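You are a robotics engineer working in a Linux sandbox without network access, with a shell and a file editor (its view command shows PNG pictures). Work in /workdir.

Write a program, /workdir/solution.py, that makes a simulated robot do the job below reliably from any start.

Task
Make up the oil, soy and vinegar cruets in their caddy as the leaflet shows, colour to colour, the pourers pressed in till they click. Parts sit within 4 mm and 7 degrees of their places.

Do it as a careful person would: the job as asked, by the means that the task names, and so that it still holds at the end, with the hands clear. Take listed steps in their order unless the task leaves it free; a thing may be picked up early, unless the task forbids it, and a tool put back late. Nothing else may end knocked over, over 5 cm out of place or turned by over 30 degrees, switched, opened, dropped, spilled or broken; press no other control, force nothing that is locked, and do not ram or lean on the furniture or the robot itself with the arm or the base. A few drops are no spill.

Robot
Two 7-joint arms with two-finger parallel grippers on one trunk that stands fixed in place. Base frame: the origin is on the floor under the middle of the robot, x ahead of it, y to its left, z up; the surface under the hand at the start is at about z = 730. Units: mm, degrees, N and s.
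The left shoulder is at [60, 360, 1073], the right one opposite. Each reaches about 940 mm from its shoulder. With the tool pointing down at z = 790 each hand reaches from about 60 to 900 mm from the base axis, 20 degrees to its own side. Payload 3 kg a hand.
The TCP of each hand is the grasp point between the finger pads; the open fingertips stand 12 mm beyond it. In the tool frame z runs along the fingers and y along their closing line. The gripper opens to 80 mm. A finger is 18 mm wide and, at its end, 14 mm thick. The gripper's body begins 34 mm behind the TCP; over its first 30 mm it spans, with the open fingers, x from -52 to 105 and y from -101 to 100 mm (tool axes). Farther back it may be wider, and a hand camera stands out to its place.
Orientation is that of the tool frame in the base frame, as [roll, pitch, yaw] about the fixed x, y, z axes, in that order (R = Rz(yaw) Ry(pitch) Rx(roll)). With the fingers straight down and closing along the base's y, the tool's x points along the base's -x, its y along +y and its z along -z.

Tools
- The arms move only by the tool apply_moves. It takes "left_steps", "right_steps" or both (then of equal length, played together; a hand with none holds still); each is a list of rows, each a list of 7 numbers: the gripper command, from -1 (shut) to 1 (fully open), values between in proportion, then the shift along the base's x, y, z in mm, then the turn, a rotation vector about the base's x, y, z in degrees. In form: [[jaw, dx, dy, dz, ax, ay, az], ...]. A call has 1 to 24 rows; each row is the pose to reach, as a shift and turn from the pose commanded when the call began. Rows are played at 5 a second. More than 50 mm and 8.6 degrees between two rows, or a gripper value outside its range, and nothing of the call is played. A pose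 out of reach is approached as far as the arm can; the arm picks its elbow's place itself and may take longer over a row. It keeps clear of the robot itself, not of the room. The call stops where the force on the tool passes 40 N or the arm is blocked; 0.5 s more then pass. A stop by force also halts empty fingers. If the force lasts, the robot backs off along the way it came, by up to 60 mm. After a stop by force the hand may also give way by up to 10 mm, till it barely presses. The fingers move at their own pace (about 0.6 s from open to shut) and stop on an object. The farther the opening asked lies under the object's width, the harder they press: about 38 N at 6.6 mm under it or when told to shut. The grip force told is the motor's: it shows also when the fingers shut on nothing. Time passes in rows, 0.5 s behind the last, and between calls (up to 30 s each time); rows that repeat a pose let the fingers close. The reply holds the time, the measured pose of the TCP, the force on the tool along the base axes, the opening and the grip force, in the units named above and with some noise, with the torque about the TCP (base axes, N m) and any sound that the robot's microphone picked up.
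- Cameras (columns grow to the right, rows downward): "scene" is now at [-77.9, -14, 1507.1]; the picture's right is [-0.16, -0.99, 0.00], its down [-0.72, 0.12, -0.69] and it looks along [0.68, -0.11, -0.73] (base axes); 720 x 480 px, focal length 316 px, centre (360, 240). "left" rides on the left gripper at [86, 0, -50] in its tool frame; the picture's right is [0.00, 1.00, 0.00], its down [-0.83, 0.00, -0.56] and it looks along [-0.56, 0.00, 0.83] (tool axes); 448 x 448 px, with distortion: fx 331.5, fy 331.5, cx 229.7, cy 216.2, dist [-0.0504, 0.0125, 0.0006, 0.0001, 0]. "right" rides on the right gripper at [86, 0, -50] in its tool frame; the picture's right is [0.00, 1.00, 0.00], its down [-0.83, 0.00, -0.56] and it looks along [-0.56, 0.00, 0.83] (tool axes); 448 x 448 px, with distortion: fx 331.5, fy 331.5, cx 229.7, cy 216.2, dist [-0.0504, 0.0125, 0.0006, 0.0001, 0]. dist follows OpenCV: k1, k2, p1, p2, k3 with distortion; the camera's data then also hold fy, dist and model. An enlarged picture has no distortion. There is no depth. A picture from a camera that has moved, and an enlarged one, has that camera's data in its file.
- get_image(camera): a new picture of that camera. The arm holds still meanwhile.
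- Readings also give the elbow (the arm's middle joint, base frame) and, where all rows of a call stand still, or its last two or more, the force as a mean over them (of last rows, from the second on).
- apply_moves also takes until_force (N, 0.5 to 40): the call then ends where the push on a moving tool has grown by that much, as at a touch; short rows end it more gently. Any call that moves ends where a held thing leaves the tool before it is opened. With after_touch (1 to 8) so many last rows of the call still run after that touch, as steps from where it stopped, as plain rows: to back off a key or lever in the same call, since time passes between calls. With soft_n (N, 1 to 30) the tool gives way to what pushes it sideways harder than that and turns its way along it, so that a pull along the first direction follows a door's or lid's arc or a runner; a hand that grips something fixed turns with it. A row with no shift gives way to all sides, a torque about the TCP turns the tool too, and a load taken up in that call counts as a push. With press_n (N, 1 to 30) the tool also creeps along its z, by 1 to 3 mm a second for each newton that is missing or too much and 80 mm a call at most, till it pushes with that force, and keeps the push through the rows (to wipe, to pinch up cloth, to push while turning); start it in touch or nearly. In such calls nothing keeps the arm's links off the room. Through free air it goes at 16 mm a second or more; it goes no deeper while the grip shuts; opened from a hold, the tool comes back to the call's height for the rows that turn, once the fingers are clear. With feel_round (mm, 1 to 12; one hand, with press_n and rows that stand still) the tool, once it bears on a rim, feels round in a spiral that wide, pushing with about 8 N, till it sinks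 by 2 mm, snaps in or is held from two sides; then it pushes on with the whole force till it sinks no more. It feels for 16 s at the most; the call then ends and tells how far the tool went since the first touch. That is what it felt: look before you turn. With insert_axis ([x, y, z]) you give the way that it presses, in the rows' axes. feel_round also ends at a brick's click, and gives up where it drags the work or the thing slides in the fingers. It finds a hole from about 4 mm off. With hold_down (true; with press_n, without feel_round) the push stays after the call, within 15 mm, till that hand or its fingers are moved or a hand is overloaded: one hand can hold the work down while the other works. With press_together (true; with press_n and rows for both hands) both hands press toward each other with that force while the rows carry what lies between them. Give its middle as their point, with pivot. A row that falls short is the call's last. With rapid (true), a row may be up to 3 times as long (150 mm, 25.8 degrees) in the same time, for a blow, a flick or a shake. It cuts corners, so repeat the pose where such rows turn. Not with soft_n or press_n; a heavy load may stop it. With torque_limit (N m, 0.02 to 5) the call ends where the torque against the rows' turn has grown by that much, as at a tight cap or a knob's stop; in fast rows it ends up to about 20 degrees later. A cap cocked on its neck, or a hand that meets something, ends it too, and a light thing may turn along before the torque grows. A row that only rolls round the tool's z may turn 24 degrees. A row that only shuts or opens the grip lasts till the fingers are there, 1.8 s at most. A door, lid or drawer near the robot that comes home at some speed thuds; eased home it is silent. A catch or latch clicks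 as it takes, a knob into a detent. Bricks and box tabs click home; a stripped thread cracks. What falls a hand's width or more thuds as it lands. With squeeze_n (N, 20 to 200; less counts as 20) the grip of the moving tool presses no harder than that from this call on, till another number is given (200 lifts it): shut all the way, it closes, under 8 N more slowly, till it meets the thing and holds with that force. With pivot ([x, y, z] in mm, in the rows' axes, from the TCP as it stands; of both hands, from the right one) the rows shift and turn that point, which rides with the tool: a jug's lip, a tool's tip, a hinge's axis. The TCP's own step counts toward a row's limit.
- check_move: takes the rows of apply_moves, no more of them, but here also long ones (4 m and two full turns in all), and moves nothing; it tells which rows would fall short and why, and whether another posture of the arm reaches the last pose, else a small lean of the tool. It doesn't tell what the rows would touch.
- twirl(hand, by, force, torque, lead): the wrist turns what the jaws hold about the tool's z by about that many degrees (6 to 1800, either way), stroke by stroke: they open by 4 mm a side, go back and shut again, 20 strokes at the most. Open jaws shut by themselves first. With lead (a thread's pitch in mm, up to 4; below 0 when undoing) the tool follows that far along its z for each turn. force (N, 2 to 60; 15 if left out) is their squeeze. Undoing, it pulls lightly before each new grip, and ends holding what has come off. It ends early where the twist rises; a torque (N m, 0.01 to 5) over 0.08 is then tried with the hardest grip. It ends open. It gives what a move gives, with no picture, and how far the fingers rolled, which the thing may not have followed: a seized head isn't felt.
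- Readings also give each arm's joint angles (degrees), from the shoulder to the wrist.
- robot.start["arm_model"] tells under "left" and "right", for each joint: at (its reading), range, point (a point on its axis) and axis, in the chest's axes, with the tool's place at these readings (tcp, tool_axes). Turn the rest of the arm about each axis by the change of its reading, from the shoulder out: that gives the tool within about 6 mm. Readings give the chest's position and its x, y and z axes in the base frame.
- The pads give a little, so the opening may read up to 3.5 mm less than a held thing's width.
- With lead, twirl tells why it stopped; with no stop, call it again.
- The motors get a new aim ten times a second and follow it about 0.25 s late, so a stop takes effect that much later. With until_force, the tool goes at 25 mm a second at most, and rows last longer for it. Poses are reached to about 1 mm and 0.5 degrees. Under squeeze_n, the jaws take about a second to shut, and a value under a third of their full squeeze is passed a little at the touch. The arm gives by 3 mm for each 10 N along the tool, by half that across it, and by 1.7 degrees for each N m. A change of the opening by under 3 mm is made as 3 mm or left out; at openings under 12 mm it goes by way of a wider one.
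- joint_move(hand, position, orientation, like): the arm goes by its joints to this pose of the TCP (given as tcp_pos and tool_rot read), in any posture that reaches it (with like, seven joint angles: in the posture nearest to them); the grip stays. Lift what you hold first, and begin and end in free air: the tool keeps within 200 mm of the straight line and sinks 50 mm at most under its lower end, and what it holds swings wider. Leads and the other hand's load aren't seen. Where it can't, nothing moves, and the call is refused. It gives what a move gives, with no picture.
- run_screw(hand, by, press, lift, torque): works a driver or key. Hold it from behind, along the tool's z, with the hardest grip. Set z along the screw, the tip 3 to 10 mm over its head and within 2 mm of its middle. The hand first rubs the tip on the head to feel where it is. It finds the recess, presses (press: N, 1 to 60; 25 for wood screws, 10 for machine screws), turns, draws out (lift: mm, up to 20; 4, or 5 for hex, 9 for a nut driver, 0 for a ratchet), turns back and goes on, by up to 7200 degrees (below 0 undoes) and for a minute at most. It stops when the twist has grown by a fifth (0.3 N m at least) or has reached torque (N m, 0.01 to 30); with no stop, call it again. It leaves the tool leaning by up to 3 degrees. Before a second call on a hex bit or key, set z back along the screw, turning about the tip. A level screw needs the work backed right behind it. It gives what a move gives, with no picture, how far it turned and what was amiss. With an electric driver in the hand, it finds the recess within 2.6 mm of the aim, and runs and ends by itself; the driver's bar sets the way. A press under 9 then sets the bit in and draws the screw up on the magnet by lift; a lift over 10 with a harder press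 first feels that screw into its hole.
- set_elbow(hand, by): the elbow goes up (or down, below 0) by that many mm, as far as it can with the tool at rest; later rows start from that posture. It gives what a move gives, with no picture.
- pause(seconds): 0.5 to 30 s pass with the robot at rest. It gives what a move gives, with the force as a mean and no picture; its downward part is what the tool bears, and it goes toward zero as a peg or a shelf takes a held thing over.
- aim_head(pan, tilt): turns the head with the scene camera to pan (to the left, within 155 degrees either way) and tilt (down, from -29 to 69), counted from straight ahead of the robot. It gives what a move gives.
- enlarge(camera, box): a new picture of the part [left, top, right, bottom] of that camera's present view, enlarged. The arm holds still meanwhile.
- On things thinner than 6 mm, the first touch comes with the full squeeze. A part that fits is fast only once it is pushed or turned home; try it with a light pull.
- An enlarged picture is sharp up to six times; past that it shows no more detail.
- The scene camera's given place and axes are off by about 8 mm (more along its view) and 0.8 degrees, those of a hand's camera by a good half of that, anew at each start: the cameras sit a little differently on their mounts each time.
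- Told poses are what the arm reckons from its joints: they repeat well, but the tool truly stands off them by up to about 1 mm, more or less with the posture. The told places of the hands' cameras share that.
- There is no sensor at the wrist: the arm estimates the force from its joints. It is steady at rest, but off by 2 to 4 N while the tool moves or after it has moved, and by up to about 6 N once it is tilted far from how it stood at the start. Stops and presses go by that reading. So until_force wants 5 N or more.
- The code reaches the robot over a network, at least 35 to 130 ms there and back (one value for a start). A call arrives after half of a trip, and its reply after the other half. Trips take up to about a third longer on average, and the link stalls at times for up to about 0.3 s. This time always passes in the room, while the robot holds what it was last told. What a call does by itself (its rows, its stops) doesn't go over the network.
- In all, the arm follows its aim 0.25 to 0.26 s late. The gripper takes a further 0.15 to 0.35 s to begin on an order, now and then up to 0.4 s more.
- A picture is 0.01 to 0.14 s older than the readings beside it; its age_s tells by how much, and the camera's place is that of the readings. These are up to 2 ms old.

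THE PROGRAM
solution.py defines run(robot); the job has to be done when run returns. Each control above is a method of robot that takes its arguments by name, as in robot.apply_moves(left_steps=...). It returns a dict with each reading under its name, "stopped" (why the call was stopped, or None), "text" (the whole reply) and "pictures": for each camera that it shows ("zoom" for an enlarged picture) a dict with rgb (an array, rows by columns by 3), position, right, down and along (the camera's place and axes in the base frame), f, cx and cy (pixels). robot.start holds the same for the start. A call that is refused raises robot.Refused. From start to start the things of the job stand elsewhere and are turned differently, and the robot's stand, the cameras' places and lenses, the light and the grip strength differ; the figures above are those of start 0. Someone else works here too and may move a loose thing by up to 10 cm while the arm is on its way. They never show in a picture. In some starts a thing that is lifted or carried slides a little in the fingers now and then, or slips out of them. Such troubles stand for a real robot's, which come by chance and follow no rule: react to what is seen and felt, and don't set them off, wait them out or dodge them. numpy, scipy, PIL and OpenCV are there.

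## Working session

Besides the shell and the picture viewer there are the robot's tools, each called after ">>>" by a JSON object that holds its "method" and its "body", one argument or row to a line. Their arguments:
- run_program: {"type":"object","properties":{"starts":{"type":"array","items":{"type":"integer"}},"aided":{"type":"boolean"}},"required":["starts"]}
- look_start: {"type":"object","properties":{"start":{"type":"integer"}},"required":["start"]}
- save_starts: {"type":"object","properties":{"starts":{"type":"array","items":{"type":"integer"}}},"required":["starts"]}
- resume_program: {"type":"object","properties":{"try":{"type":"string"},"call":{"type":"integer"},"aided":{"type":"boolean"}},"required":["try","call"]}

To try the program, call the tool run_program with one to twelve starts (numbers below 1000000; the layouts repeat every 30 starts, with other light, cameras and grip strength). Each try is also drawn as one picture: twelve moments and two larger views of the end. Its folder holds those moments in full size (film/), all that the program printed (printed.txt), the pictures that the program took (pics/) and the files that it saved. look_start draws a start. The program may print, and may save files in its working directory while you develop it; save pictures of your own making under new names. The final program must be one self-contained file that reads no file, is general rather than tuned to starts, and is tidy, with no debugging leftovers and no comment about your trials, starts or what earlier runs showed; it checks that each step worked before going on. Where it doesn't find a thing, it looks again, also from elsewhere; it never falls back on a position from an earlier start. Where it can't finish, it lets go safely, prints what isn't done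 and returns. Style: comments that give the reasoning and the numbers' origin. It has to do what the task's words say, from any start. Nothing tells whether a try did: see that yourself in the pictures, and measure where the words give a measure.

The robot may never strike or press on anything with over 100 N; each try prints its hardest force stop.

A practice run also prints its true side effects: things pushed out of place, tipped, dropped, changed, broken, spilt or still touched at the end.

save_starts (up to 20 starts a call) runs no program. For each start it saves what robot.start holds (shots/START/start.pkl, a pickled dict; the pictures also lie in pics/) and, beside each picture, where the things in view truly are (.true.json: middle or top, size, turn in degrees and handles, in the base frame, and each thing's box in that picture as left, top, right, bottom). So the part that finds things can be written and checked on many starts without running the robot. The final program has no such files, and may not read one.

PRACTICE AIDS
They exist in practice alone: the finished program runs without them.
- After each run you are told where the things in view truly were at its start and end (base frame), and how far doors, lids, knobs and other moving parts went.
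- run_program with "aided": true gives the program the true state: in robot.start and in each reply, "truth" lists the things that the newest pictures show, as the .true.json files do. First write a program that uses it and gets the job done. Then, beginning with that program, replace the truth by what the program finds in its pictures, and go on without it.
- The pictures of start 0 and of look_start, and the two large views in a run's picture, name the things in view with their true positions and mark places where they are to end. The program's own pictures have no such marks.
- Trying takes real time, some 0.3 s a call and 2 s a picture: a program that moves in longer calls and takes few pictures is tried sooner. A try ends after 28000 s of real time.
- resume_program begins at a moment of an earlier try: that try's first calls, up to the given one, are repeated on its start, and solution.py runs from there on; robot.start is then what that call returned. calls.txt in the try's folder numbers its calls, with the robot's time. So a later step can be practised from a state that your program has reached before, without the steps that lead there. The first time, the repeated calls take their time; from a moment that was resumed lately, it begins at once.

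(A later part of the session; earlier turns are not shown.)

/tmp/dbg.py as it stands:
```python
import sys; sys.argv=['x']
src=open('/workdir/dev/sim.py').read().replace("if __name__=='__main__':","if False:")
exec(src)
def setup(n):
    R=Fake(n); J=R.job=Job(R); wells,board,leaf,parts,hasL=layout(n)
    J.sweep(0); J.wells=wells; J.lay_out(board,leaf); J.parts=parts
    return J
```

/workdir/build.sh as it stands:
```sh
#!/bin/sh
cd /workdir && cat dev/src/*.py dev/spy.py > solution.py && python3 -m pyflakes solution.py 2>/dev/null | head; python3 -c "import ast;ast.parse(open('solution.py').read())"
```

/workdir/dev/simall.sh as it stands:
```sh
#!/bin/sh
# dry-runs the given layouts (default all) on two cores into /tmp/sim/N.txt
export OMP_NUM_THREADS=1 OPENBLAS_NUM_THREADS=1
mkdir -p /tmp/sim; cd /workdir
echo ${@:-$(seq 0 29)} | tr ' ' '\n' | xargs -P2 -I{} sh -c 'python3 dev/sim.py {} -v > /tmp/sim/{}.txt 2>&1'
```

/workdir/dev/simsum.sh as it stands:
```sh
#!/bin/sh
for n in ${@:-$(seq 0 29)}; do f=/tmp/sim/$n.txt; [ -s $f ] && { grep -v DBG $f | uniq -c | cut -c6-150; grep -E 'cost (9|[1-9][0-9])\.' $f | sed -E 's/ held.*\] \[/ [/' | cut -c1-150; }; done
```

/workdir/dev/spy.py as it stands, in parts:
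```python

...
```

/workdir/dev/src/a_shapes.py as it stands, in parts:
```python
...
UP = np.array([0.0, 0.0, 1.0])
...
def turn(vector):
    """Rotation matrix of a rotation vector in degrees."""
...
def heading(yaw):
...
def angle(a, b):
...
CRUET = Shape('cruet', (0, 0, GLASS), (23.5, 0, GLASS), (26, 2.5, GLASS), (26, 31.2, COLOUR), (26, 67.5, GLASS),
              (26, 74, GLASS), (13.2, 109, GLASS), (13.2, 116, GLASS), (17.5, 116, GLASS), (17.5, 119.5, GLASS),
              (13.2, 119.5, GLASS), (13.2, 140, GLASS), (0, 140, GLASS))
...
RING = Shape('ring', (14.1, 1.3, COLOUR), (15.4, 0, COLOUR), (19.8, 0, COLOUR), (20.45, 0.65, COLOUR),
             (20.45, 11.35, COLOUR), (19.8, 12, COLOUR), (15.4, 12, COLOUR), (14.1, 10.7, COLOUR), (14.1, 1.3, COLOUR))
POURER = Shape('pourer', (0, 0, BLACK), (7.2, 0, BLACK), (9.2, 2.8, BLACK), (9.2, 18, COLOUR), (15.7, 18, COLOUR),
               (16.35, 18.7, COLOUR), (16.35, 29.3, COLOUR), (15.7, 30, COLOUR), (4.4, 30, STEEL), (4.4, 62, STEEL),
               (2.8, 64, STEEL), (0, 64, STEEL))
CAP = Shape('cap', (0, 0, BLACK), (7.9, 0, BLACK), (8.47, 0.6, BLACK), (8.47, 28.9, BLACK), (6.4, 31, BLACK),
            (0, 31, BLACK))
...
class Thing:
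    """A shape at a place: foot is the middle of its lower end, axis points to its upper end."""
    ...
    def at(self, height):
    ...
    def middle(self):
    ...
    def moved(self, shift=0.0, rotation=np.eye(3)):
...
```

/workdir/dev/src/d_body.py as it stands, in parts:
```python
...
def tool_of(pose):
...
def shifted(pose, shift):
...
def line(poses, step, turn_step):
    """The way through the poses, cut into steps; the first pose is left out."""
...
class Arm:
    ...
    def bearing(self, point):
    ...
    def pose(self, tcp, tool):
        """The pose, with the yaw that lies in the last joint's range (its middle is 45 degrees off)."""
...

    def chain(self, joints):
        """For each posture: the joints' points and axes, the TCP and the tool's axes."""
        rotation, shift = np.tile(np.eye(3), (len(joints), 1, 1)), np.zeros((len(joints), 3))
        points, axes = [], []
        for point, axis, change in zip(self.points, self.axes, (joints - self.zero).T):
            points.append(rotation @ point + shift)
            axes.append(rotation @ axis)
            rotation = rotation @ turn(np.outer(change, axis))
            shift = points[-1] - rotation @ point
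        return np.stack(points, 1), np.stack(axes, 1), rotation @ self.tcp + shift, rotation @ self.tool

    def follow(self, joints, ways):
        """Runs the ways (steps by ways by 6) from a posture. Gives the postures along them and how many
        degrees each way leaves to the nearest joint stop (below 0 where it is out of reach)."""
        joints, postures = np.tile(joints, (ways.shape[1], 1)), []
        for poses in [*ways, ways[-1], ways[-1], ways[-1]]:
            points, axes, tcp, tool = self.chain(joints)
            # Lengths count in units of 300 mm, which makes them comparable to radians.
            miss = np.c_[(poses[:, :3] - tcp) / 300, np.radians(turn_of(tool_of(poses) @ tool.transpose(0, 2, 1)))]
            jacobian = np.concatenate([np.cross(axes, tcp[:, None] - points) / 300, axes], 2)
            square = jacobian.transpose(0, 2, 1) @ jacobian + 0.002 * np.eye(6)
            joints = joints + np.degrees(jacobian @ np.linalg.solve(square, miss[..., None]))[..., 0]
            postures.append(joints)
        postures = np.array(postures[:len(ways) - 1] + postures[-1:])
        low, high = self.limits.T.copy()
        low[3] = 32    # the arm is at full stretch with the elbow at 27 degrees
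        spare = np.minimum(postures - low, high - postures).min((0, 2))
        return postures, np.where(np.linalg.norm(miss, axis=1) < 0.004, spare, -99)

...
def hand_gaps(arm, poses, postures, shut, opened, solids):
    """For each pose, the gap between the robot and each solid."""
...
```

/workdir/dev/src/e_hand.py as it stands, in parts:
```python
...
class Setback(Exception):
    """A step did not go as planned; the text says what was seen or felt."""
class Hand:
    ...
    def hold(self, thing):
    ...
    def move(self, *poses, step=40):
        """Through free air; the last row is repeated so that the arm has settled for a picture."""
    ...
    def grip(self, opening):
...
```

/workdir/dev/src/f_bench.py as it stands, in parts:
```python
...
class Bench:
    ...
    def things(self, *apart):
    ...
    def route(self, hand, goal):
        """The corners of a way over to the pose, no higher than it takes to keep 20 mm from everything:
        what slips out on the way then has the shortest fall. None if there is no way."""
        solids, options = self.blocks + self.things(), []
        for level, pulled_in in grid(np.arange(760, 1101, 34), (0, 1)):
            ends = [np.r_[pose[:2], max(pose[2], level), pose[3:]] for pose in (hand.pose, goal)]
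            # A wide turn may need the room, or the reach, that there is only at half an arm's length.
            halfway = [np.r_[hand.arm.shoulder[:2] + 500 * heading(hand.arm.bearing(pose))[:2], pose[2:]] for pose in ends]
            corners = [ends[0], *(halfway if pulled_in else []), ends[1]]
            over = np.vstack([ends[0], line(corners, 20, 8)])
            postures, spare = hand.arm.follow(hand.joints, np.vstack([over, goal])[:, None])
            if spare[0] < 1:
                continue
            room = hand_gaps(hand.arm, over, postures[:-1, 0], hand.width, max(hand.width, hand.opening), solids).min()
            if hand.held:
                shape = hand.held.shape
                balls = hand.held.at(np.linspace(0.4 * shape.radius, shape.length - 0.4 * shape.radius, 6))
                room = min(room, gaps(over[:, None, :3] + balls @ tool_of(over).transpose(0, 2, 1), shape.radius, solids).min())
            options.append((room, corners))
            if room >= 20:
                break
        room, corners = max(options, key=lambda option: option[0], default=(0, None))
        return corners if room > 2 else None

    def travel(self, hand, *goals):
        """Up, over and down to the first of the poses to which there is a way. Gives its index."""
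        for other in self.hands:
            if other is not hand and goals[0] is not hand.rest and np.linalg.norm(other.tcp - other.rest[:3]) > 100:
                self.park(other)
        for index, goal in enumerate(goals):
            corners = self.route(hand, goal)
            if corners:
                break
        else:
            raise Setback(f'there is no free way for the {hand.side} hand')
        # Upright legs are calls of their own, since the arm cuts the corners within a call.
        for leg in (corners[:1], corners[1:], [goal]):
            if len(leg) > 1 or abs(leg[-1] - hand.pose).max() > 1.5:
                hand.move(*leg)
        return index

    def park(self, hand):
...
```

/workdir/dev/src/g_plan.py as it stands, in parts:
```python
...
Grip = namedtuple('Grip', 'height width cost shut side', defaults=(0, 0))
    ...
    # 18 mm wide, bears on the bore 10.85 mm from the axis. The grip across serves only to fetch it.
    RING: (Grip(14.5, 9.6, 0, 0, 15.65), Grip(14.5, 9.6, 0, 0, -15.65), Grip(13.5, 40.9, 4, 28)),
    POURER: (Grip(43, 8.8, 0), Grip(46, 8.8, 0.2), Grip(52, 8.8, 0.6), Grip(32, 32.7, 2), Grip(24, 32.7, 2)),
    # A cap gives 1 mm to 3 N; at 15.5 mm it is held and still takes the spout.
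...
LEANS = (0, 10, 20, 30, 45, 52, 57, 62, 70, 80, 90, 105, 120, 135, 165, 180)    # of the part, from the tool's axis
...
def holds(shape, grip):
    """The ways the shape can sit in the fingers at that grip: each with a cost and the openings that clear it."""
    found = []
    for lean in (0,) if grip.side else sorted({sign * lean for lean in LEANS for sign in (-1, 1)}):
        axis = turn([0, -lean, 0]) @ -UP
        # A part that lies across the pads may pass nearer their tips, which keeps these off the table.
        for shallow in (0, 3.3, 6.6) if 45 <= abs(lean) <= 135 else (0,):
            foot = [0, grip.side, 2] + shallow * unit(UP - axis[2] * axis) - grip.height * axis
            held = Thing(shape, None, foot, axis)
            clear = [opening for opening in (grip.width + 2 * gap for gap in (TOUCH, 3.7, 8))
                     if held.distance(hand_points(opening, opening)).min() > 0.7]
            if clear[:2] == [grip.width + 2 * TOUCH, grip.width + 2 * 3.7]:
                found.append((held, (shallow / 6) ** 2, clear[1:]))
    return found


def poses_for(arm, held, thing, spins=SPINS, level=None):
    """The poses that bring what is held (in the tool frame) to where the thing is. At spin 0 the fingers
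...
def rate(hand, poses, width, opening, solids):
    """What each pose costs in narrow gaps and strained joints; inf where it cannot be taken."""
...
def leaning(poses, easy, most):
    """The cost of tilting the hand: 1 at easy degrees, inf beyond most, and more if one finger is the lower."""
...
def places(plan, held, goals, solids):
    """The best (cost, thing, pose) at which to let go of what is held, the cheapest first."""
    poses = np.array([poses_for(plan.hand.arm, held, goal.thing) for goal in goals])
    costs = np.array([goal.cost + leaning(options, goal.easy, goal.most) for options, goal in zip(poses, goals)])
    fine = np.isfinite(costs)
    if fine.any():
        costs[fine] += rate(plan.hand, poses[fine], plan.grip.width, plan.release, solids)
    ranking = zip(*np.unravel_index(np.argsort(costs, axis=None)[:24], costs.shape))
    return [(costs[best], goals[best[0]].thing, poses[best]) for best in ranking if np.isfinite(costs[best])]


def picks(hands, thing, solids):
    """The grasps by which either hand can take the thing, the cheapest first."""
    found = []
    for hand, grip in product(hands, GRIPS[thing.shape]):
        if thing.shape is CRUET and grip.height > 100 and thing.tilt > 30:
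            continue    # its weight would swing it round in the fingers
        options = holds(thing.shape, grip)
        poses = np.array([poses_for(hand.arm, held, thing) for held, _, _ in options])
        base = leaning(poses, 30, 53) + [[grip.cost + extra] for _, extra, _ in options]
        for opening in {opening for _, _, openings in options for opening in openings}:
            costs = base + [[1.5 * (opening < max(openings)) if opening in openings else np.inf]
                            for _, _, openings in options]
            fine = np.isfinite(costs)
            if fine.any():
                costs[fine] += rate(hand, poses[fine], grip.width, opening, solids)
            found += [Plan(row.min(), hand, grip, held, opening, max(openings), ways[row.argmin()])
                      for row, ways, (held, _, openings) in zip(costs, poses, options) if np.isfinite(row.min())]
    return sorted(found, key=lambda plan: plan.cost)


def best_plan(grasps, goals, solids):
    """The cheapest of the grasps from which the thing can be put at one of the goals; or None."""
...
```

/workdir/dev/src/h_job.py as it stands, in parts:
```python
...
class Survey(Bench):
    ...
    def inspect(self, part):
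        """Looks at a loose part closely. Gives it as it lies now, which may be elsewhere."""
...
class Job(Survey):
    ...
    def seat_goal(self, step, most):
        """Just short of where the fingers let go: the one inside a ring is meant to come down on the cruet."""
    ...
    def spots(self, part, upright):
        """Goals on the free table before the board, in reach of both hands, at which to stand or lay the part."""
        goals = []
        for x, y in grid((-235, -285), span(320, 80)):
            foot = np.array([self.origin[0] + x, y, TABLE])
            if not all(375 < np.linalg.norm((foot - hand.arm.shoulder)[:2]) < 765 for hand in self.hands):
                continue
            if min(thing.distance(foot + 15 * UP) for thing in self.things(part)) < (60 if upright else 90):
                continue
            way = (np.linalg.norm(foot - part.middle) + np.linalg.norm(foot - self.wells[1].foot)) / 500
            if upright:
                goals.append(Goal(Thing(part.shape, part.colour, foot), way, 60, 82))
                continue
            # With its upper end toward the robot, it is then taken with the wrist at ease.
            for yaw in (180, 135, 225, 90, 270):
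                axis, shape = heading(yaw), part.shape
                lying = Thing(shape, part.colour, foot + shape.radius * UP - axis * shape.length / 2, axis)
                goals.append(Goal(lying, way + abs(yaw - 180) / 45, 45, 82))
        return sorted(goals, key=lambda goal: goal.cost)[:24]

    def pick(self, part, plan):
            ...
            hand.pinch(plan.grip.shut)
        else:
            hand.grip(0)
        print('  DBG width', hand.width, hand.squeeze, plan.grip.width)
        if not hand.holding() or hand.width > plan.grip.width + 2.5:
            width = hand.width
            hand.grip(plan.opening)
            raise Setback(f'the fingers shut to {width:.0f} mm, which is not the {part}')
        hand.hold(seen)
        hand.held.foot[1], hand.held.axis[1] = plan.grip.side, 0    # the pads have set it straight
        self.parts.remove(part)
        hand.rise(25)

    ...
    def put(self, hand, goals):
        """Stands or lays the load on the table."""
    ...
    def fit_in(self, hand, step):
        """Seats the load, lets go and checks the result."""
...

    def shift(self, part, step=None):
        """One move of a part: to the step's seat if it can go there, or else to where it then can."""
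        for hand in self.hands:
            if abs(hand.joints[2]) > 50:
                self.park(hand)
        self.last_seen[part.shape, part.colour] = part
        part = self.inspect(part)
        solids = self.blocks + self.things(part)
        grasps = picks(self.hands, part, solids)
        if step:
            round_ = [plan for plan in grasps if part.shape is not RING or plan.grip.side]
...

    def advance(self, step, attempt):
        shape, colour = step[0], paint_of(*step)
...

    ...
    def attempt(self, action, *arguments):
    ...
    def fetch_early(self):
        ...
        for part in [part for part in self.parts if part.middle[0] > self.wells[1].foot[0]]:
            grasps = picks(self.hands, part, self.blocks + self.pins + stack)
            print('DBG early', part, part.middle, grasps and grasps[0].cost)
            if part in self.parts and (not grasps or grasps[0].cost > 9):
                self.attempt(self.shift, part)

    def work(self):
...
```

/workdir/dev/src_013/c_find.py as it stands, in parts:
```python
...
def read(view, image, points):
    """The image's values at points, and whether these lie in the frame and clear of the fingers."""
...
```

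```bash
cd /workdir && export OMP_NUM_THREADS=1 OPENBLAS_NUM_THREADS=1 && sleep 200; dev/simsum.sh 22 23 24 25 26 27 28 29; cat > /tmp/d2.py <<'EOF'
A=__import__('sys').argv[1:]
exec(open('/tmp/dbg.py').read())
for a in A:
    n,x,y=map(int,a.split(','))
    J=setup(n); part=min(J.parts,key=lambda p:np.linalg.norm(p.middle[:2]-[x,y])); print('==',n,part,part.middle,part.axis,'caddy',J.wells[1].foot)
    solids=J.blocks+J.things(part)
    g=picks(J.hands,part,solids); print(' picks',len(g))
    for p in g[:3]: print('  %.1f'%p.cost,p.hand.side,tuple(p.grip),p.held.axis,p.pose)
    for up in (True,False):
        p=best_plan(g,J.spots(part,up),solids)
        print(' ',up,p and ('%.1f'%p.cost,p.hand.side,tuple(p.grip),p.held.axis,p.pose))
EOF
python3 /tmp/d2.py 4,859,76 5,875,-8 9,906,-274 10,873,-56 13,775,-133 18,829,74 | cut -c1-170
```

```text
 1 start 22: parts 12 placed 12 moves 18 {'move': 333, 'unwind': 3} spare 11 cpu 58 leaflet False
    DBG blue ring: stand right cost 14.3 (13.5, 40.9, 4, 28, 0) 56.9 [ 513.91 -522.59  754.29   21.32   -2.64  104.3 ]
    DBG black cap: stand left cost 11.0 (22, 17, 0, 15.5, 0) 33 [753.12 -44.1  765.23 -50.23  13.46  75.  ]
    DBG black cap: stand right cost 14.9 (25, 17, 0.4, 15.5, 0) 33 [ 763.27 -534.59  746.84  -27.93   -1.95  -86.  ]
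 1 start 23: parts 12 placed 10 moves 14 {'move': 290, 'unwind': 3} spare 12 cpu 51 leaflet True
10     Setback: there is no way to take the red pourer
    DBG blue pourer: lay right cost 18.6 (32, 32.7, 2, 0, 0) 40.1 [ 815.75 -470.47  766.54  -10.72  -22.38  116.34]
 1 start 24: parts 11 placed 11 moves 16 {'move': 478, 'unwind': 18} spare 9 cpu 62 leaflet False
    DBG blue pourer: lay right cost 14.9 (24, 32.7, 2, 0, 0) 40.1 [ 661.63 -277.98  766.54   22.91    9.53  -29.34]
    DBG green pourer: stand right cost 15.5 (32, 32.7, 2, 0, 0) 40.1 [ 735.91 -332.09  755.43   -7.1   -30.66  -42.76]
 1 start 25: parts 12 placed 9 moves 20 {'move': 342, 'unwind': 5} spare 10 cpu 59 leaflet False
    DBG blue ring: lay right cost 10.6 (13.5, 40.9, 4, 28, 0) 56.9 [ 495.98 -433.    753.84    0.     36.      0.  ]
 1 start 26: parts 12 placed 12 moves 18 {'move': 333, 'unwind': 6} spare -99 cpu 63 leaflet False
 1       LIMIT left [-99.] [ 848.  438. 1032.   -0.    0.   -0.] [-4.21 62.   -4.98 27.07  4.4  90.64 -6.5 ]
 1       LIMIT left [-1.58] [ 703.  168. 1032.   -0.    0.  -15.] [17.44 23.4  -0.93 92.18  0.41 64.42  1.38]
    DBG green pourer: stand right cost 10.4 (52, 8.8, 0.6, 0, 0) 24.8 [ 750.28 -308.81  766.54   19.4    15.48  166.66]
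 1 start 27: parts 12 placed 12 moves 18 {'move': 340, 'unwind': 7} spare 9 cpu 69 leaflet False
    DBG red pourer: stand right cost 9.6 (46, 8.8, 0.2, 0, 0) 24.8 [ 748.14 -145.21  766.63  -17.01    5.77  -51.68]
== 4 red pourer [859.    76.   758.35] [-0.99 -0.1   0.  ] caddy [703.  80. 742.]
 picks 139
  2.6 left (46, 8.8, 0.2, 0, 0) [-0.88  0.   -0.47] [ 844.14   74.44  763.42    2.93  -27.85 -174.  ]
  2.8 left (43, 8.8, 0, 0, 0) [-0.94  0.   -0.34] [ 847.38   74.78  763.53    2.09  -19.89 -174.  ]
  2.8 left (46, 8.8, 0.2, 0, 0) [-0.94  0.   -0.34] [ 844.4    74.47  763.53    2.09  -19.89 -174.  ]
  True ('6.5', 'left', (46, 8.8, 0.2, 0, 0), array([-0.71,  0.  , -0.71]), array([ 843.67,   74.39,  763.06,    4.7 ,  -44.75, -174.  ]))
  False ('6.1', 'left', (43, 8.8, 0, 0, 0), array([-0.94,  0.  , -0.34]), array([ 847.38,   74.78,  763.53,    2.09,  -19.89, -174.  ]))
== 5 red pourer [875.    -8.   746.35] [-0.37  0.92 -0.09] caddy [653.  30. 742.]
 picks 0
  True None
  False None
== 9 red pourer [ 906.   -274.    747.35] [ 0.99 -0.14  0.  ] caddy [ 653. -220.  742.]
 picks 0
  True None
  False None
== 10 red pourer [873.   -56.   746.35] [0.19 0.98 0.  ] caddy [653. -70. 742.]
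 picks 0
  True None
  False None
== 13 red pourer [ 775.   -133.    758.35] [-0.59  0.81  0.  ] caddy [ 653. -220.  742.]
 picks 350
  0.8 right (43, 8.8, 0, 0, 0) [ 1.  0. -0.] [ 768.53 -124.1   763.65   -0.     -0.    -54.  ]
  0.8 right (43, 8.8, 0, 0, 0) [ 1.  0. -0.] [ 768.53 -124.1   760.35   -0.     -0.    -54.  ]
  0.9 right (43, 8.8, 0, 0, 0) [ 0.98  0.   -0.17] [ 768.33 -123.82  763.62   -8.09   -5.88  -54.  ]
  True ('4.7', 'right', (43, 8.8, 0, 0, 0), array([ 0.94,  0.  , -0.34]), array([ 768.13, -123.55,  763.53,  -16.18,  -11.76,  -54.  ]))
  False ('2.7', 'right', (43, 8.8, 0, 0, 0), array([0.97, 0.  , 0.26]), array([ 768.84, -124.52,  763.58,   12.14,    8.82,  -54.  ]))
== 18 red pourer [829.    74.   758.35] [-0.88 -0.47  0.  ] caddy [653.  80. 742.]
 picks 238
  1.5 left (43, 8.8, 0, 0, 0) [ 0.94  0.   -0.34] [818.68  68.51 763.53   9.39 -17.66  28.  ]
  1.6 left (46, 8.8, 0.2, 0, 0) [ 0.94  0.   -0.34] [816.03  67.11 763.53   9.39 -17.66  28.  ]
  1.9 left (52, 8.8, 0.6, 0, 0) [ 0.94  0.   -0.34] [810.74  64.29 763.53   9.39 -17.66  28.  ]
  True ('4.5', 'left', (43, 8.8, 0, 0, 0), array([ 0.94,  0.  , -0.34]), array([818.68,  68.51, 763.53,   9.39, -17.66,  28.  ]))
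  False ('6.0', 'left', (43, 8.8, 0, 0, 0), array([ 0.94,  0.  , -0.34]), array([818.68,  68.51, 763.53,   9.39, -17.66,  28.  ]))
```

```bash
cd /workdir && export OMP_NUM_THREADS=1 OPENBLAS_NUM_THREADS=1
python3 - <<'EOF'
def sub(path, old, new):
    s=open(path).read(); assert s.count(old)==1,(path,old,s.count(old)); open(path,'w').write(s.replace(old,new))
f='dev/src/d_body.py'
sub(f,'''    def chain(self, joints):''','''    def within(self, poses):
        """Whether the wrist's centre, 207 mm behind the TCP and 88 mm off the tool's axis, is within 706 mm
        of the shoulder; the arm at full stretch has 719."""
        fingers = tool_of(poses)[:, :, 2]
        out = poses[:, :3] - 207 * fingers - self.shoulder
        return np.hypot(np.linalg.norm(np.cross(out, fingers), axis=1) - 88, (out * fingers).sum(1)) < 706

    def raised(self, pose, level):
        """Two corners of a way up to that level: straight up as far as the arm reaches, then drawn in."""
        rise = max(level - pose[2], 0)
        upright = pose + np.outer(np.linspace(rise, 0, 40), np.r_[UP, 0, 0, 0])
        inward = shifted(pose, rise * UP) - np.outer(np.arange(0, 200, 5), np.r_[heading(self.bearing(pose)), 0, 0, 0])
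        return [upright[np.r_[self.within(upright)[:-1], True].argmax()], inward[self.within(inward).argmax()]]

    def chain(self, joints):''')
sub(f,"low[3] = 32    # the arm is at full stretch with the elbow at 27 degrees","low[3] = 27    # with the elbow there the arm is at full stretch")
f='dev/src/f_bench.py'
sub(f,'''            ends = [np.r_[pose[:2], max(pose[2], level), pose[3:]] for pose in (hand.pose, goal)]
            # A wide turn may need the room, or the reach, that there is only at half an arm's length.
            halfway = [np.r_[hand.arm.shoulder[:2] + 500 * heading(hand.arm.bearing(pose))[:2], pose[2:]] for pose in ends]
            corners = [ends[0], *(halfway if pulled_in else []), ends[1]]
            over = np.vstack([ends[0], line(corners, 20, 8)])
            postures, spare = hand.arm.follow(hand.joints, np.vstack([over, goal])[:, None])
            if spare[0] < 1:
                continue
            room = hand_gaps(hand.arm, over, postures[:-1, 0], hand.width, max(hand.width, hand.opening), solids).min()
''','''            start, end = arm.raised(hand.pose, level), arm.raised(goal, level)
            # A wide turn may need the room, or the reach, that there is only at half an arm's length.
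            halfway = [np.r_[arm.shoulder[:2] + 500 * heading(arm.bearing(pose))[:2], pose[2:]] for _, pose in (start, end)]
            corners = [*start, *(halfway if pulled_in else []), *end[::-1]]
            up, over, down = (line(leg, 25, 8) for leg in ([hand.pose, start[0]], corners, [end[0], goal]))
            postures, spare = arm.follow(hand.joints, np.vstack([up, over, down])[:, None])
            if spare[0] < 1:
                continue
            over = np.vstack([up[-1], over])
            room = hand_gaps(arm, over, postures[len(up) - 1:-len(down), 0], hand.width, max(hand.width, hand.opening),
                             solids).min()
''')
sub(f,"solids, options = self.blocks + self.things(), []","arm, solids, options = hand.arm, self.blocks + self.things(), []")
sub(f,'''            if len(leg) > 1 or abs(leg[-1] - hand.pose).max() > 1.5:''','''            if abs(leg - hand.pose).max() > 1.5:''')
f='dev/src/g_plan.py'
sub(f,"Grip(13.5, 40.9, 4, 28)),","Grip(13.5, 40.9, 4, 28),\n           Grip(17, 40.9, 4.5, 28)),")
sub(f,"Grip(32, 32.7, 2), Grip(24, 32.7, 2)),","Grip(58, 8.8, 2),\n             Grip(32, 32.7, 2), Grip(24, 32.7, 2), Grip(8, 18.4, 3), Grip(2, 18.4, 3.5)),")
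sub(f,"for lean in (0,) if grip.side else sorted({sign * lean for lean in LEANS for sign in (-1, 1)}):","for lean in sorted({sign * lean for lean in LEANS[:3 if grip.side else None] for sign in (-1, 1)}):")
sub(f,'''def picks(hands, thing, solids):
    """The grasps by which either hand can take the thing, the cheapest first."""''','''def picks(hands, thing, solids, skew=0):
    """The grasps by which either hand can take the thing, the cheapest first. With a skew, the fingers
    come down that many degrees askew of a lying thing and turn it as they shut."""''')
sub(f,'''        options = holds(thing.shape, grip)
        poses = np.array([poses_for(hand.arm, held, thing) for held, _, _ in options])
        base = leaning(poses, 30, 53) + [[grip.cost + extra] for _, extra, _ in options]
''','''        options, pivot = holds(thing.shape, grip), thing.at(grip.height)
        turned = thing.moved(-pivot).moved(pivot, turn(skew * UP))
        poses = np.array([poses_for(hand.arm, held, turned) for held, _, _ in options])
        base = leaning(poses, 30, 53) + [[grip.cost + extra + abs(skew) / 10] for _, extra, _ in options]
''')
sub(f,'''            fine = np.isfinite(costs)
            if fine.any():
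                costs[fine] += rate(hand, poses[fine], grip.width, opening, solids)
            found +=''','''            fine, opening = np.isfinite(costs), opening + abs(skew) / 2
            if fine.any():
                costs[fine] += rate(hand, poses[fine], grip.width, opening, solids)
            if fine.any() and skew:
                costs[fine] += rate(hand, poses[fine], opening, opening, [thing]) / 4
            found +=''')
f='dev/src/h_job.py'
sub(f,'''        hand.hold(seen)
        hand.held.foot[1], hand.held.axis[1] = plan.grip.side, 0    # the pads have set it straight
''','''        hand.hold(Thing(part.shape, part.colour, plan.held.foot, plan.held.axis).moved(pose[:3], tool_of(pose)))
        hand.held.foot[1], hand.held.axis[1] = plan.grip.side, 0    # the pads have set it straight
''')
s=open(f).read()
a=s.index('    def shift(self, part, step=None):'); b=s.index('    def advance(')
s=s[:a]+'''    def plan(self, part, step, solids):
        """The next move of a part, as a plan and the goals on the table. There are none if it can go
        to the step's seat at once; else it is stood up, or laid where it then can be."""
        grasps = picks(self.hands, part, solids)
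        if step:
            undistorted = [plan for plan in grasps if part.shape is not RING or plan.grip.side]
            plan = best_plan(undistorted, [self.seat_goal(step, 21 if part.shape is CRUET else 5)], solids)
            if plan:
                return plan, []
        standing, lying = self.spots(part, True), self.spots(part, False)
        options = [(best_plan(grasps, goals, solids), goals) for goals in (standing, lying)]
        if part.shape in (POURER, CAP) and part.tilt > 45 and min(plan.cost if plan else 99 for plan, _ in options) > 14:
            for skew in (15, -15, 30, -30, 45, -45):
                options.append((best_plan(picks(self.hands, part, solids, skew), lying, solids), lying))
        return min((option for option in options if option[0]), key=lambda option: option[0].cost, default=(None, []))

    def shift(self, part, step=None):
        """Looks at a part and makes its next move."""
        for hand in self.hands:
            if abs(hand.joints[2]) > 50:
                self.park(hand)
        self.last_seen[part.shape, part.colour] = part
        part = self.inspect(part)
        plan, goals = self.plan(part, step, self.blocks + self.things(part))
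        if not plan:
            raise Setback(f'there is no way to take the {part}')
        print(f'DBG {part}: {"seat" if not goals else "stand" if goals[0].thing.tilt < 1 else "lay"} {plan.hand.side} cost {plan.cost:.1f} {tuple(plan.grip)} {plan.opening:.1f} lean {angle(plan.held.axis, -UP):.0f} {plan.pose}')
        self.pick(part, plan)
        if goals:
            self.put(plan.hand, goals)
        else:
            self.fit_in(plan.hand, step)

'''+s[b:]
open(f,'w').write(s)
sub(f,'''            for yaw in (180, 135, 225, 90, 270):''','''            for yaw in (180, 135, 225, 90, 270) * (part.shape is not RING):''')
sub(f,"way + abs(yaw - 180) / 45, 45, 82))","way + 7 + abs(yaw - 180) / 45, 45, 82))    # 7 for the move more")
sub(f,'''            grasps = picks(self.hands, part, self.blocks + self.pins + stack)
            print('DBG early', part, part.middle, grasps and grasps[0].cost)
            if part in self.parts and (not grasps or grasps[0].cost > 9):
                self.attempt(self.shift, part)
''','''            if part in self.parts and part.shape is not CRUET:
                now, later = (self.plan(part, None, self.blocks + self.pins + solids)[0] for solids in ([], stack))
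                print('DBG early', part, part.middle, now and round(now.cost, 1), later and round(later.cost, 1))
                if now and (not later or later.cost > now.cost + 5):
                    self.attempt(self.shift, part)
''')
EOF
grep -n "min(plan.cost" dev/src/h_job.py; timeout 570 dev/simall.sh 5 9 10 23 7 25 12 14 ; dev/simsum.sh 5 9 10 23 7 25 12 14
```

```text
352:        if part.shape in (POURER, CAP) and part.tilt > 45 and min(plan.cost if plan else 99 for plan, _ in options) > 14:
 1 start 5: parts 12 placed 10 moves 13 {'move': 276, 'unwind': 7} spare 8 cpu 187 leaflet False
 9     Setback: there is no way to take the red pourer
 1 start 9: parts 12 placed 12 moves 18 {'move': 329, 'unwind': 4} spare 7 cpu 191 leaflet False
    DBG red pourer: lay right cost 19.9 (2, 18.4, 3.5, 0, 0) 25.8 lean 105 [ 876.09 -267.57  755.59  -16.62  -12.98   -6.01]
 1 start 10: parts 12 placed 12 moves 17 {'move': 317, 'unwind': 4} spare 3 cpu 169 leaflet False
    DBG red pourer: lay right cost 25.8 (52, 8.8, 0.6, 0, 0) 31.2 lean 120 [874.53 -35.71 754.4   13.97 -30.15  53.04]
    DBG green pourer: lay right cost 12.7 (8, 18.4, 3, 0, 0) 34.4 lean 90 [ 642.1  -330.42  763.65    0.      0.     34.  ]
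 1 start 23: parts 12 placed 12 moves 18 {'move': 330, 'unwind': 5} spare 11 cpu 180 leaflet True
    DBG red pourer: lay right cost 22.4 (32, 32.7, 2, 0, 0) 71.2 lean 57 [864.95 -24.28 754.63   8.54 -31.88 195.  ]
    DBG blue pourer: lay right cost 16.3 (24, 32.7, 2, 0, 0) 71.2 lean 90 [ 821.88 -477.    763.65   -0.     -0.    -16.  ]
 1 start 7: parts 12 placed 12 moves 17 {'move': 317, 'unwind': 3} spare 11 cpu 166 leaflet False
    DBG blue pourer: stand right cost 9.8 (52, 8.8, 0.6, 0, 0) 24.8 lean 80 [ 649.64 -535.94  754.63   12.42  -12.98  -13.32]
 1 start 25: parts 12 placed 12 moves 16 {'move': 293, 'unwind': 2} spare 10 cpu 149 leaflet False
    DBG blue ring: stand right cost 9.3 (17, 40.9, 4.5, 28, 0) 56.9 lean 20 [ 492.37 -433.    757.06    0.    -14.     -0.  ]
```

```bash
cd /workdir && ./build.sh && dev/simsum.sh 12 14; pgrep -f sim.py
```

```text
(no output)
```

>>> {"method": "run_program", "body": {
  "starts": [0]
}}

```text
start 0: the program ran to its end; ended at 951 s after 513 calls; force stops 0; side effects: none; picture: runs/021_start0/film.png
truly, at the start (base frame, mm): oil cruet middle [680.0, 246.0, 812.0], turned 144.0 degrees; drip ring middle [632.0, -342.0, 748.0], turned -77.0 degrees; dust cap middle [866.0, -41.0, 745.0], turned 12.0 degrees; soy cruet middle [708.0, 112.0, 812.0], turned -147.0 degrees; drip ring middle [574.0, -563.0, 736.0], turned -165.0 degrees; dust cap middle [800.0, -431.0, 757.0], turned 66.0 degrees; vinegar cruet middle [511.0, -111.0, 812.0], turned 104.0 degrees; drip ring middle [505.0, -373.0, 748.0], turned 159.0 degrees; dust cap middle [737.0, -433.0, 757.0], turned -75.0 degrees; pourer middle [770.0, -253.0, 758.0], turned -165.0 degrees; pourer middle [759.0, -385.0, 758.0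], turned 152.0 degrees; pourer middle [671.0, -505.0, 758.0], turned 6.0 degrees; bottle caddy middle [653.0, -120.0, 762.0], turned -90.0 degrees; long bamboo board middle [673.0, -120.0, 745.0], turned -90.0 degrees
truly, at the end (base frame, mm): oil cruet middle [653.0, -32.0, 826.0], turned 129.0 degrees; drip ring middle [652.0, -32.0, 882.0], turned -45.0 degrees; dust cap middle [653.0, -32.0, 933.0], turned 160.0 degrees; soy cruet middle [654.0, -119.0, 826.0], turned -175.0 degrees; drip ring middle [654.0, -120.0, 882.0], turned -121.0 degrees; dust cap middle [654.0, -119.0, 933.0], turned 93.0 degrees; vinegar cruet middle [653.0, -207.0, 826.0], turned 89.0 degrees; drip ring middle [653.0, -207.0, 882.0], turned -179.0 degrees; dust cap middle [654.0, -207.0, 933.0], turned -57.0 degrees; pourer middle [653.0, -32.0, 911.0], turned 56.0 degrees; pourer middle [654.0, -119.0, 911.0], turned 95.0 degrees; pourer middle [653.0, -207.0, 911.0], turned 94.0 degrees
ect black cap 0.89 [ 433.81 -237.7   745.5 ] [ 0. -0.  1.] moved [-3.06  2.3   0.  ]
DBG black cap: seat left cost 0.7 (22, 17, 0, 15.5, 0) 33.0 lean 0 [ 433.81 -237.7   754.      0.      0.    -60.  ]
  DBG hover 0.98 [-0.51  0.69  0.03]
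  DBG width 16.0 2.5 17
  DBG gauge 0.91 score 0.94 exp 0.42 [0.06 0.1  0.02] 0.7
  DBG aim 0.65 [-0.52  0.49  0.04]
  DBG gauge 0.94 score 0.97 exp 0.39 [-0.15  0.28 -0.43] 0.4
  DBG in (0, 0) False height 59.7 off [  1.26   0.55 -59.65]
  DBG press 14 -0.2 None
  DBG after 0.94 [-0.4  -0.42  0.23] tilt 0.3
  DBG inspect black cap 0.93 [ 735.9 -431.5  757.5] [ 0. -0.  1.] moved [-0.68  0.4  -0.  ]
DBG black cap: seat right cost 0.2 (22, 17, 0, 15.5, 0) 33.0 lean 0 [ 735.9 -431.5  766.     0.     0.     0. ]
  DBG hover 0.91 [-0.4  -0.24 -0.  ]
  DBG width 16.0 1.5 17
Setback: the black cap has slipped out of the fingers
  DBG inspect black cap 0.94 [ 798.82 -429.24  757.5 ] [ 0. -0.  1.] moved [-0.48  0.71 -0.  ]
  DBG found black cap 0.79 [ 735. -431.  758.] tilt 0
DBG black cap: seat right cost 0.4 (22, 17, 0, 15.5, 0) 33.0 lean 0 [ 798.82 -429.24  766.      0.      0.    -15.  ]
  DBG hover 1.00 [-0.36 -0.35  0.02]
  DBG width 16.0 2.3 17
  DBG gauge 0.94 score 0.98 exp 0.39 [-0.31  0.48 -0.08] 1.4
  DBG aim 0.64 [ 0.91 -0.24  0.04]
  DBG gauge 0.96 score 0.97 exp 0.39 [-0.11  0.08 -0.42] 1.6
  DBG in (0, 0) False height 59.7 off [  1.15  -0.3  -59.72]
  DBG press 14 12.1 None
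  DBG press 22 0.0 None
  DBG after 0.80 [0.2  0.01 0.81] tilt 0.7
  DBG inspect black cap 0.92 [ 735.25 -430.98  757.49] [ 0. -0.  1.] moved [ 0.25 -0.22  0.01]
DBG black cap: seat right cost 0.1 (22, 17, 0, 15.5, 0) 33.0 lean 0 [ 735.25 -430.98  765.99    0.      0.      0.  ]
  DBG hover 0.93 [-0.4  -0.28  0.01]
  DBG width 16.0 1.6 17
Setback: the black cap has slipped out of the fingers
  DBG found black cap 0.85 [ 737. -430.  758.] tilt 0
  DBG inspect black cap 0.93 [ 735.54 -430.45  757.49] [ 0. -0.  1.] moved [-0.43 -0.   -0.  ]
DBG black cap: seat right cost 0.1 (22, 17, 0, 15.5, 0) 33.0 lean 0 [ 735.54 -430.46  765.99    0.      0.      0.  ]
  DBG hover 0.93 [-0.28 -0.12  0.03]
  DBG width 16.0 2.2 17
  DBG gauge 0.92 score 0.95 exp 0.39 [-0.03  0.32  0.04] 0.5
  DBG aim 0.62 [ 0.23 -0.32  0.03]
  DBG gauge 0.91 score 0.96 exp 0.41 [ 0.07  0.02 -0.21] 1.4
  DBG in (0, 0) False height 60.0 off [  0.03  -0.3  -59.99]
  DBG press 14 11.5 None
  DBG press 22 0.4 None
Setback: the right hand did not get where it was sent (None)
cpu 195 s
```

```bash
cd /workdir && cut -c1-140 runs/021_start0/printed.txt | grep -v 'DBG found' | head -150
```

```text
DBG board [ 671.87 -119.93   -0.07] leaflet [ 174.   -300.27    1.  ] wells [652.16 -30.06 742.08] [ 652.04 -118.45  741.99] [ 651.88 -206.8
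DBG early red pourer [ 769.14 -251.52  758.06] 9.6 10.0
DBG early green pourer [ 758.6  -384.57  758.23] 11.1 11.2
DBG early blue pourer [ 670.19 -503.47  758.8 ] 5.0 5.0
DBG early black cap [ 736.58 -431.9   757.5 ] 1.6 1.6
DBG early black cap [862.43 -41.06 745.51] 4.3 None
  DBG inspect black cap 0.84 [864.19 -39.68 745.49] [ 0. -0.  1.] moved [ 1.76  1.38 -0.02]
DBG black cap: stand right cost 4.5 (22, 17, 0, 15.5, 0) 33.0 lean 30 [863.23 -39.94 753.72   7.77 -28.97  15.  ]
  DBG hover 0.94 [-1.02 -0.96 -0.2 ]
  DBG width 16.0 2.3 17
  DBG gauge 0.74 score 1.00 exp 0.50 [-0.66 -0.02  0.39] 2.9
  DBG put [ 436.87 -240.    730.  ] [ 438.47 -241.63  753.52   23.22   23.28  135.11] False [ 0.03  0.53 -0.82]
DBG early black cap [ 799.3  -429.95  757.5 ] 2.1 2.1
  DBG inspect red cruet 0.81 [678.   246.56 812.  ] [0. 0. 1.] moved [-0.67  0.91 -0.  ]
DBG red cruet: seat left cost 0.3 (132, 26.4, 0, 0, 0) 42.4 lean 0 [678.   246.56 876.    -0.     0.   -15.  ]
  DBG hover 0.78 [-0.25  0.19  0.01]
  DBG width 26.5 38.5 26.4
  DBG gauge 0.79 score 0.72 exp 1.00 [-0.03 -0.03 -0.39] 0.5
  DBG aim 0.93 [-1.53 -1.23  0.  ]
  DBG in (0, 0) False height 14.3 off [ -0.53  -0.23 -14.32]
  DBG after 0.85 [-0.08 -0.22  1.11] tilt 0.1
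  DBG inspect green cruet 0.64 [706.32 112.67 811.99] [0. 0. 1.] moved [ 1.23  0.4  -2.62]
DBG green cruet: seat left cost 0.4 (132, 26.4, 0, 0, 0) 42.4 lean 0 [706.32 112.68 875.99  -0.     0.   -15.  ]
  DBG hover 0.57 [-0.48  0.03 -0.  ]
  DBG width 26.2 37.5 26.4
  DBG gauge 0.64 score 0.55 exp 1.00 [ 0.05 -0.09  0.13] 0.2
  DBG aim 0.89 [-1.05 -0.38  0.  ]
  DBG in (0, 0) False height 13.7 off [  0.48  -0.16 -13.67]
  DBG after 0.79 [-0.43 -0.02 -1.09] tilt 0.4
  DBG inspect blue cruet 0.77 [ 509.34 -109.95  812.  ] [-0. -0.  1.] moved [ 0.66  0.8  -0.02]
  DBG gone green pourer [ 758.6  -384.57  758.23]
DBG blue cruet: seat right cost 0.2 (132, 26.4, 0, 0, 0) 42.4 lean 0 [ 509.33 -109.95  876.      0.01   -0.01   30.  ]
  DBG hover 0.74 [-0.21 -0.12  0.01]
  DBG width 26.2 37.7 26.4
  DBG gauge 0.63 score 0.67 exp 1.00 [0.31 0.32 0.13] 0.1
  DBG aim 0.88 [-0.63  0.33 -0.  ]
  DBG in (0, 0) False height 13.8 off [  0.05  -0.01 -13.76]
  DBG after 0.88 [-0.28  0.19 -0.52] tilt 0.4
  DBG inspect red ring 0.99 [ 630.72 -340.42  748.  ] [-0.  0.  1.] moved [-0.41  0.05  0.  ]
DBG red ring: seat right cost 4.0 (14.5, 9.6, 0, 0, 15.65) 17.0 lean 0 [ 630.71 -356.07  758.5    -0.     -0.      0.  ]
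  DBG hover 1.00 [ 0.08 -0.15  0.08]
  DBG width 7.5 38.5 9.6
  DBG gauge 1.00 score 1.00 exp 0.58 [ 0.69  0.8  -0.7 ] 1.2
  DBG aim 0.62 [ 0.83 -0.75  0.  ]
  DBG in (0, 0) False height 136.2 off [  -0.25   -1.58 -136.18]
  DBG after 0.95 [-0.57  0.44  0.03] tilt 0.0
  DBG inspect green ring 0.98 [ 573.11 -561.52  736.  ] [-0.  0.  1.] moved [-0.03 -0.1   0.  ]
  DBG gone blue pourer [ 670.19 -503.47  758.8 ]
DBG green ring: seat right cost 4.4 (14.5, 9.6, 0, 0, 15.65) 17.0 lean 0 [ 569.06 -576.63  746.5    -0.     -0.    -15.  ]
  DBG hover 0.97 [-0.07  0.07  0.06]
  DBG width 8.0 37.8 9.6
  DBG gauge 0.88 score 0.99 exp 0.58 [ 1.19  0.83 -0.73] 1.3
  DBG aim 0.63 [-0.74 -0.05 -0.  ]
  DBG in (0, 0) False height 136.4 off [   0.22    2.28 -136.43]
  DBG after 0.80 [ 1.13 -0.37  1.15] tilt 0.8
  DBG inspect blue ring 0.98 [ 503.7  -371.52  748.01] [-0.  0.  1.] moved [-0.32 -0.34  0.01]
  DBG gone green pourer [ 771.04 -408.31  749.23]
DBG blue ring: seat right cost 4.8 (14.5, 9.6, 0, 0, -15.65) 17.0 lean 0 [ 503.7  -355.87  758.51   -0.     -0.      0.  ]
  DBG hover 1.00 [-0.11 -0.15  0.08]
  DBG width 7.8 38.0 9.6
  DBG gauge 0.99 score 1.00 exp 0.52 [-0.07  0.29 -0.18] 0.9
  DBG aim 0.63 [-0.32  0.15  0.  ]
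  DBG in (0, 0) True height 136.2 off [   1.2    -0.66 -136.24]
  DBG after 0.94 [-0.55  0.66  0.65] tilt 0.3
  DBG inspect red pourer 0.26 [ 768.47 -251.07  762.13] [0.99 0.17 0.01] moved [-0.67  0.45  4.07]
  DBG inspect red pourer 0.71 [ 766.21 -242.39  758.79] [ 0.96  0.27 -0.04] moved [-0.27 -0.18  0.18]
DBG red pourer: lay right cost 9.5 (43, 8.8, 0, 0, 0) 24.8 lean 90 [ 776.99 -239.36  763.65   -0.62    2.21   15.71]
  DBG hover 0.79 [-0.89 -0.03 -0.  ]
  DBG width 8.0 37.8 8.8
  DBG gauge 0.79 score 0.93 exp 1.00 [-1.12 -0.07 -0.27] 1.3
  DBG put [468.87 -80.   746.35] [427.3  -80.04 751.6   -0.3   -1.3  179.98] True [ 0.2  -0.26  0.8 ]
  DBG inspect red pourer 0.84 [435.   -80.01 746.66] [-1.    0.    0.01] moved [-1.87 -0.01  0.31]
DBG red pourer: stand right cost 5.2 (52, 8.8, 0.6, 0, 0) 24.8 lean 80 [414.72 -79.99 752.2   -0.01  -9.26  -0.06]
  DBG hover 0.79 [-0.67 -0.02  0.06]
  DBG width 8.0 38.2 8.8
  DBG gauge 0.68 score 0.00 exp 0.00 [0.31 0.06 0.77] 3.3
  DBG put [436.87 -80.   730.  ] [438.19 -75.05 782.2  -77.46  20.61  75.1 ] True [0.61 0.15 1.9 ]
  DBG inspect red pourer 0.76 [436.18 -79.46 762.01] [-0. -0.  1.] moved [-0.69  0.54  0.01]
DBG red pourer: seat left cost 0.7 (43, 8.8, 0, 0, 0) 24.8 lean 0 [436.17 -79.46 775.01   0.    -0.01 -45.  ]
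  DBG hover 0.73 [-0.12  0.03  0.06]
  DBG width 9.2 38.0 8.8
  DBG gauge 0.90 score 0.99 exp 0.51 [ 0.31  0.24 -0.16] 1.0
  DBG aim 0.73 [ 0.7  -0.13  0.02]
  DBG in (0, 0) False height 124.4 off [   0.47    0.34 -124.36]
  DBG press 14 1.7 None
  DBG press 22 0.7 snap
  DBG after 0.64 [-0.4   0.45  0.64] tilt 0.5
  DBG inspect green pourer 0.75 [ 753.39 -392.78  758.49] [ 0.88 -0.47  0.  ] moved [-6.78  1.07  2.55]
DBG green pourer: stand right cost 11.6 (58, 8.8, 2, 0, 0) 24.8 lean 80 [ 775.58 -407.13  766.8    17.82    1.88  153.28]
  DBG hover 0.54 [-0.36 -0.35  0.04]
  DBG width 7.8 37.6 8.8
  DBG gauge 0.39 score 0.00 exp 0.00 [-0.19  0.01 -0.39] 0.8
  DBG put [ 436.87 -160.    730.  ] [ 441.17 -152.62  788.52  -69.24   40.29   59.8 ] False [ 0.63  0.02 -1.52]
  DBG inspect green pourer 0.77 [ 436.56 -159.67  762.01] [-0.  0.  1.] moved [-0.31  0.33  0.01]
DBG green pourer: seat left cost 0.7 (43, 8.8, 0, 0, 0) 24.8 lean 0 [ 436.56 -159.67  775.01   -0.     -0.01  -60.  ]
  DBG hover 0.77 [-0.24  0.39  0.05]
  DBG width 9.0 38.1 8.8
  DBG gauge 0.89 score 0.99 exp 0.54 [ 0.58 -0.07  0.23] 0.7
  DBG aim 0.65 [-0.25  0.35  0.  ]
  DBG in (0, 0) False height 124.2 off [   0.7     0.1  -124.25]
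  DBG press 14 -0.1 snap
  DBG after 0.69 [0.18 0.42 1.01] tilt 0.5
  DBG inspect blue pourer 0.78 [ 668.67 -495.32  758.67] [-0.99 -0.1   0.01] moved [ 0.02  0.07 -0.38]
DBG blue pourer: stand right cost 5.2 (52, 8.8, 0.6, 0, 0) 24.8 lean 80 [ 648.48 -497.36  764.15    0.95   -9.37    5.78]
  DBG hover 0.71 [-0.49 -0.14  0.03]
  DBG width 8.0 37.8 8.8
  DBG gauge 0.58 score 0.00 exp 0.00 [-0.19  0.03 -0.42] 1.0
  DBG put [ 436.87 -160.    730.  ] [ 438.24 -154.79  782.55  -77.69   20.39   75.3 ] False [0.26 0.29 0.65]
  DBG inspect blue pourer 0.76 [ 436.01 -159.84  762.01] [-0. -0.  1.] moved [-0.86  0.16  0.01]
DBG blue pourer: seat right cost 1.5 (43, 8.8, 0, 0, 0) 24.8 lean 0 [ 436.01 -159.84  775.01    0.     -0.     30.  ]
  DBG hover 0.77 [-0.33 -0.35  0.05]
  DBG width 9.0 37.9 8.8
  DBG gauge 0.86 score 0.92 exp 0.47 [0.26 0.68 0.22] 0.9
  DBG aim 0.66 [-0.48  0.32  0.02]
  DBG in (0, 0) False height 124.0 off [   1.35   -0.37 -124.03]
  DBG press 14 1.0 None
  DBG press 22 -0.2 snap
Setback: the right hand did not get where it was sent (None)
  DBG inspect black cap 0.89 [ 433.81 -237.7   745.5 ] [ 0. -0.  1.] moved [-3.06  2.3   0.  ]
DBG black cap: seat left cost 0.7 (22, 17, 0, 15.5, 0) 33.0 lean 0 [ 433.81 -237.7   754.      0.      0.    -60.  ]
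  DBG hover 0.98 [-0.51  0.69  0.03]
  DBG width 16.0 2.5 17
  DBG gauge 0.91 score 0.94 exp 0.42 [0.06 0.1  0.02] 0.7
  DBG aim 0.65 [-0.52  0.49  0.04]
  DBG gauge 0.94 score 0.97 exp 0.39 [-0.15  0.28 -0.43] 0.4
  DBG in (0, 0) False height 59.7 off [  1.26   0.55 -59.65]
  DBG press 14 -0.2 None
  DBG after 0.94 [-0.4  -0.42  0.23] tilt 0.3
  DBG inspect black cap 0.93 [ 735.9 -431.5  757.5] [ 0. -0.  1.] moved [-0.68  0.4  -0.  ]
DBG black cap: seat right cost 0.2 (22, 17, 0, 15.5, 0) 33.0 lean 0 [ 735.9 -431.5  766.     0.     0.     0. ]
  DBG hover 0.91 [-0.4  -0.24 -0.  ]
  DBG width 16.0 1.5 17
Setback: the black cap has slipped out of the fingers
  DBG inspect black cap 0.94 [ 798.82 -429.24  757.5 ] [ 0. -0.  1.] moved [-0.48  0.71 -0.  ]
DBG black cap: seat right cost 0.4 (22, 17, 0, 15.5, 0) 33.0 lean 0 [ 798.82 -429.24  766.      0.      0.    -15.  ]
  DBG hover 1.00 [-0.36 -0.35  0.02]
  DBG width 16.0 2.3 17
  DBG gauge 0.94 score 0.98 exp 0.39 [-0.31  0.48 -0.08] 1.4
  DBG aim 0.64 [ 0.91 -0.24  0.04]
  DBG gauge 0.96 score 0.97 exp 0.39 [-0.11  0.08 -0.42] 1.6
  DBG in (0, 0) False height 59.7 off [  1.15  -0.3  -59.72]
  DBG press 14 12.1 None
  DBG press 22 0.0 None
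  DBG after 0.80 [0.2  0.01 0.81] tilt 0.7
  DBG inspect black cap 0.92 [ 735.25 -430.98  757.49] [ 0. -0.  1.] moved [ 0.25 -0.22  0.01]
DBG black cap: seat right cost 0.1 (22, 17, 0, 15.5, 0) 33.0 lean 0 [ 735.25 -430.98  765.99    0.      0.      0.  ]
  DBG hover 0.93 [-0.4  -0.28  0.01]
  DBG width 16.0 1.6 17
Setback: the black cap has slipped out of the fingers
  DBG inspect black cap 0.93 [ 735.54 -430.45  757.49] [ 0. -0.  1.] moved [-0.43 -0.   -0.  ]
```

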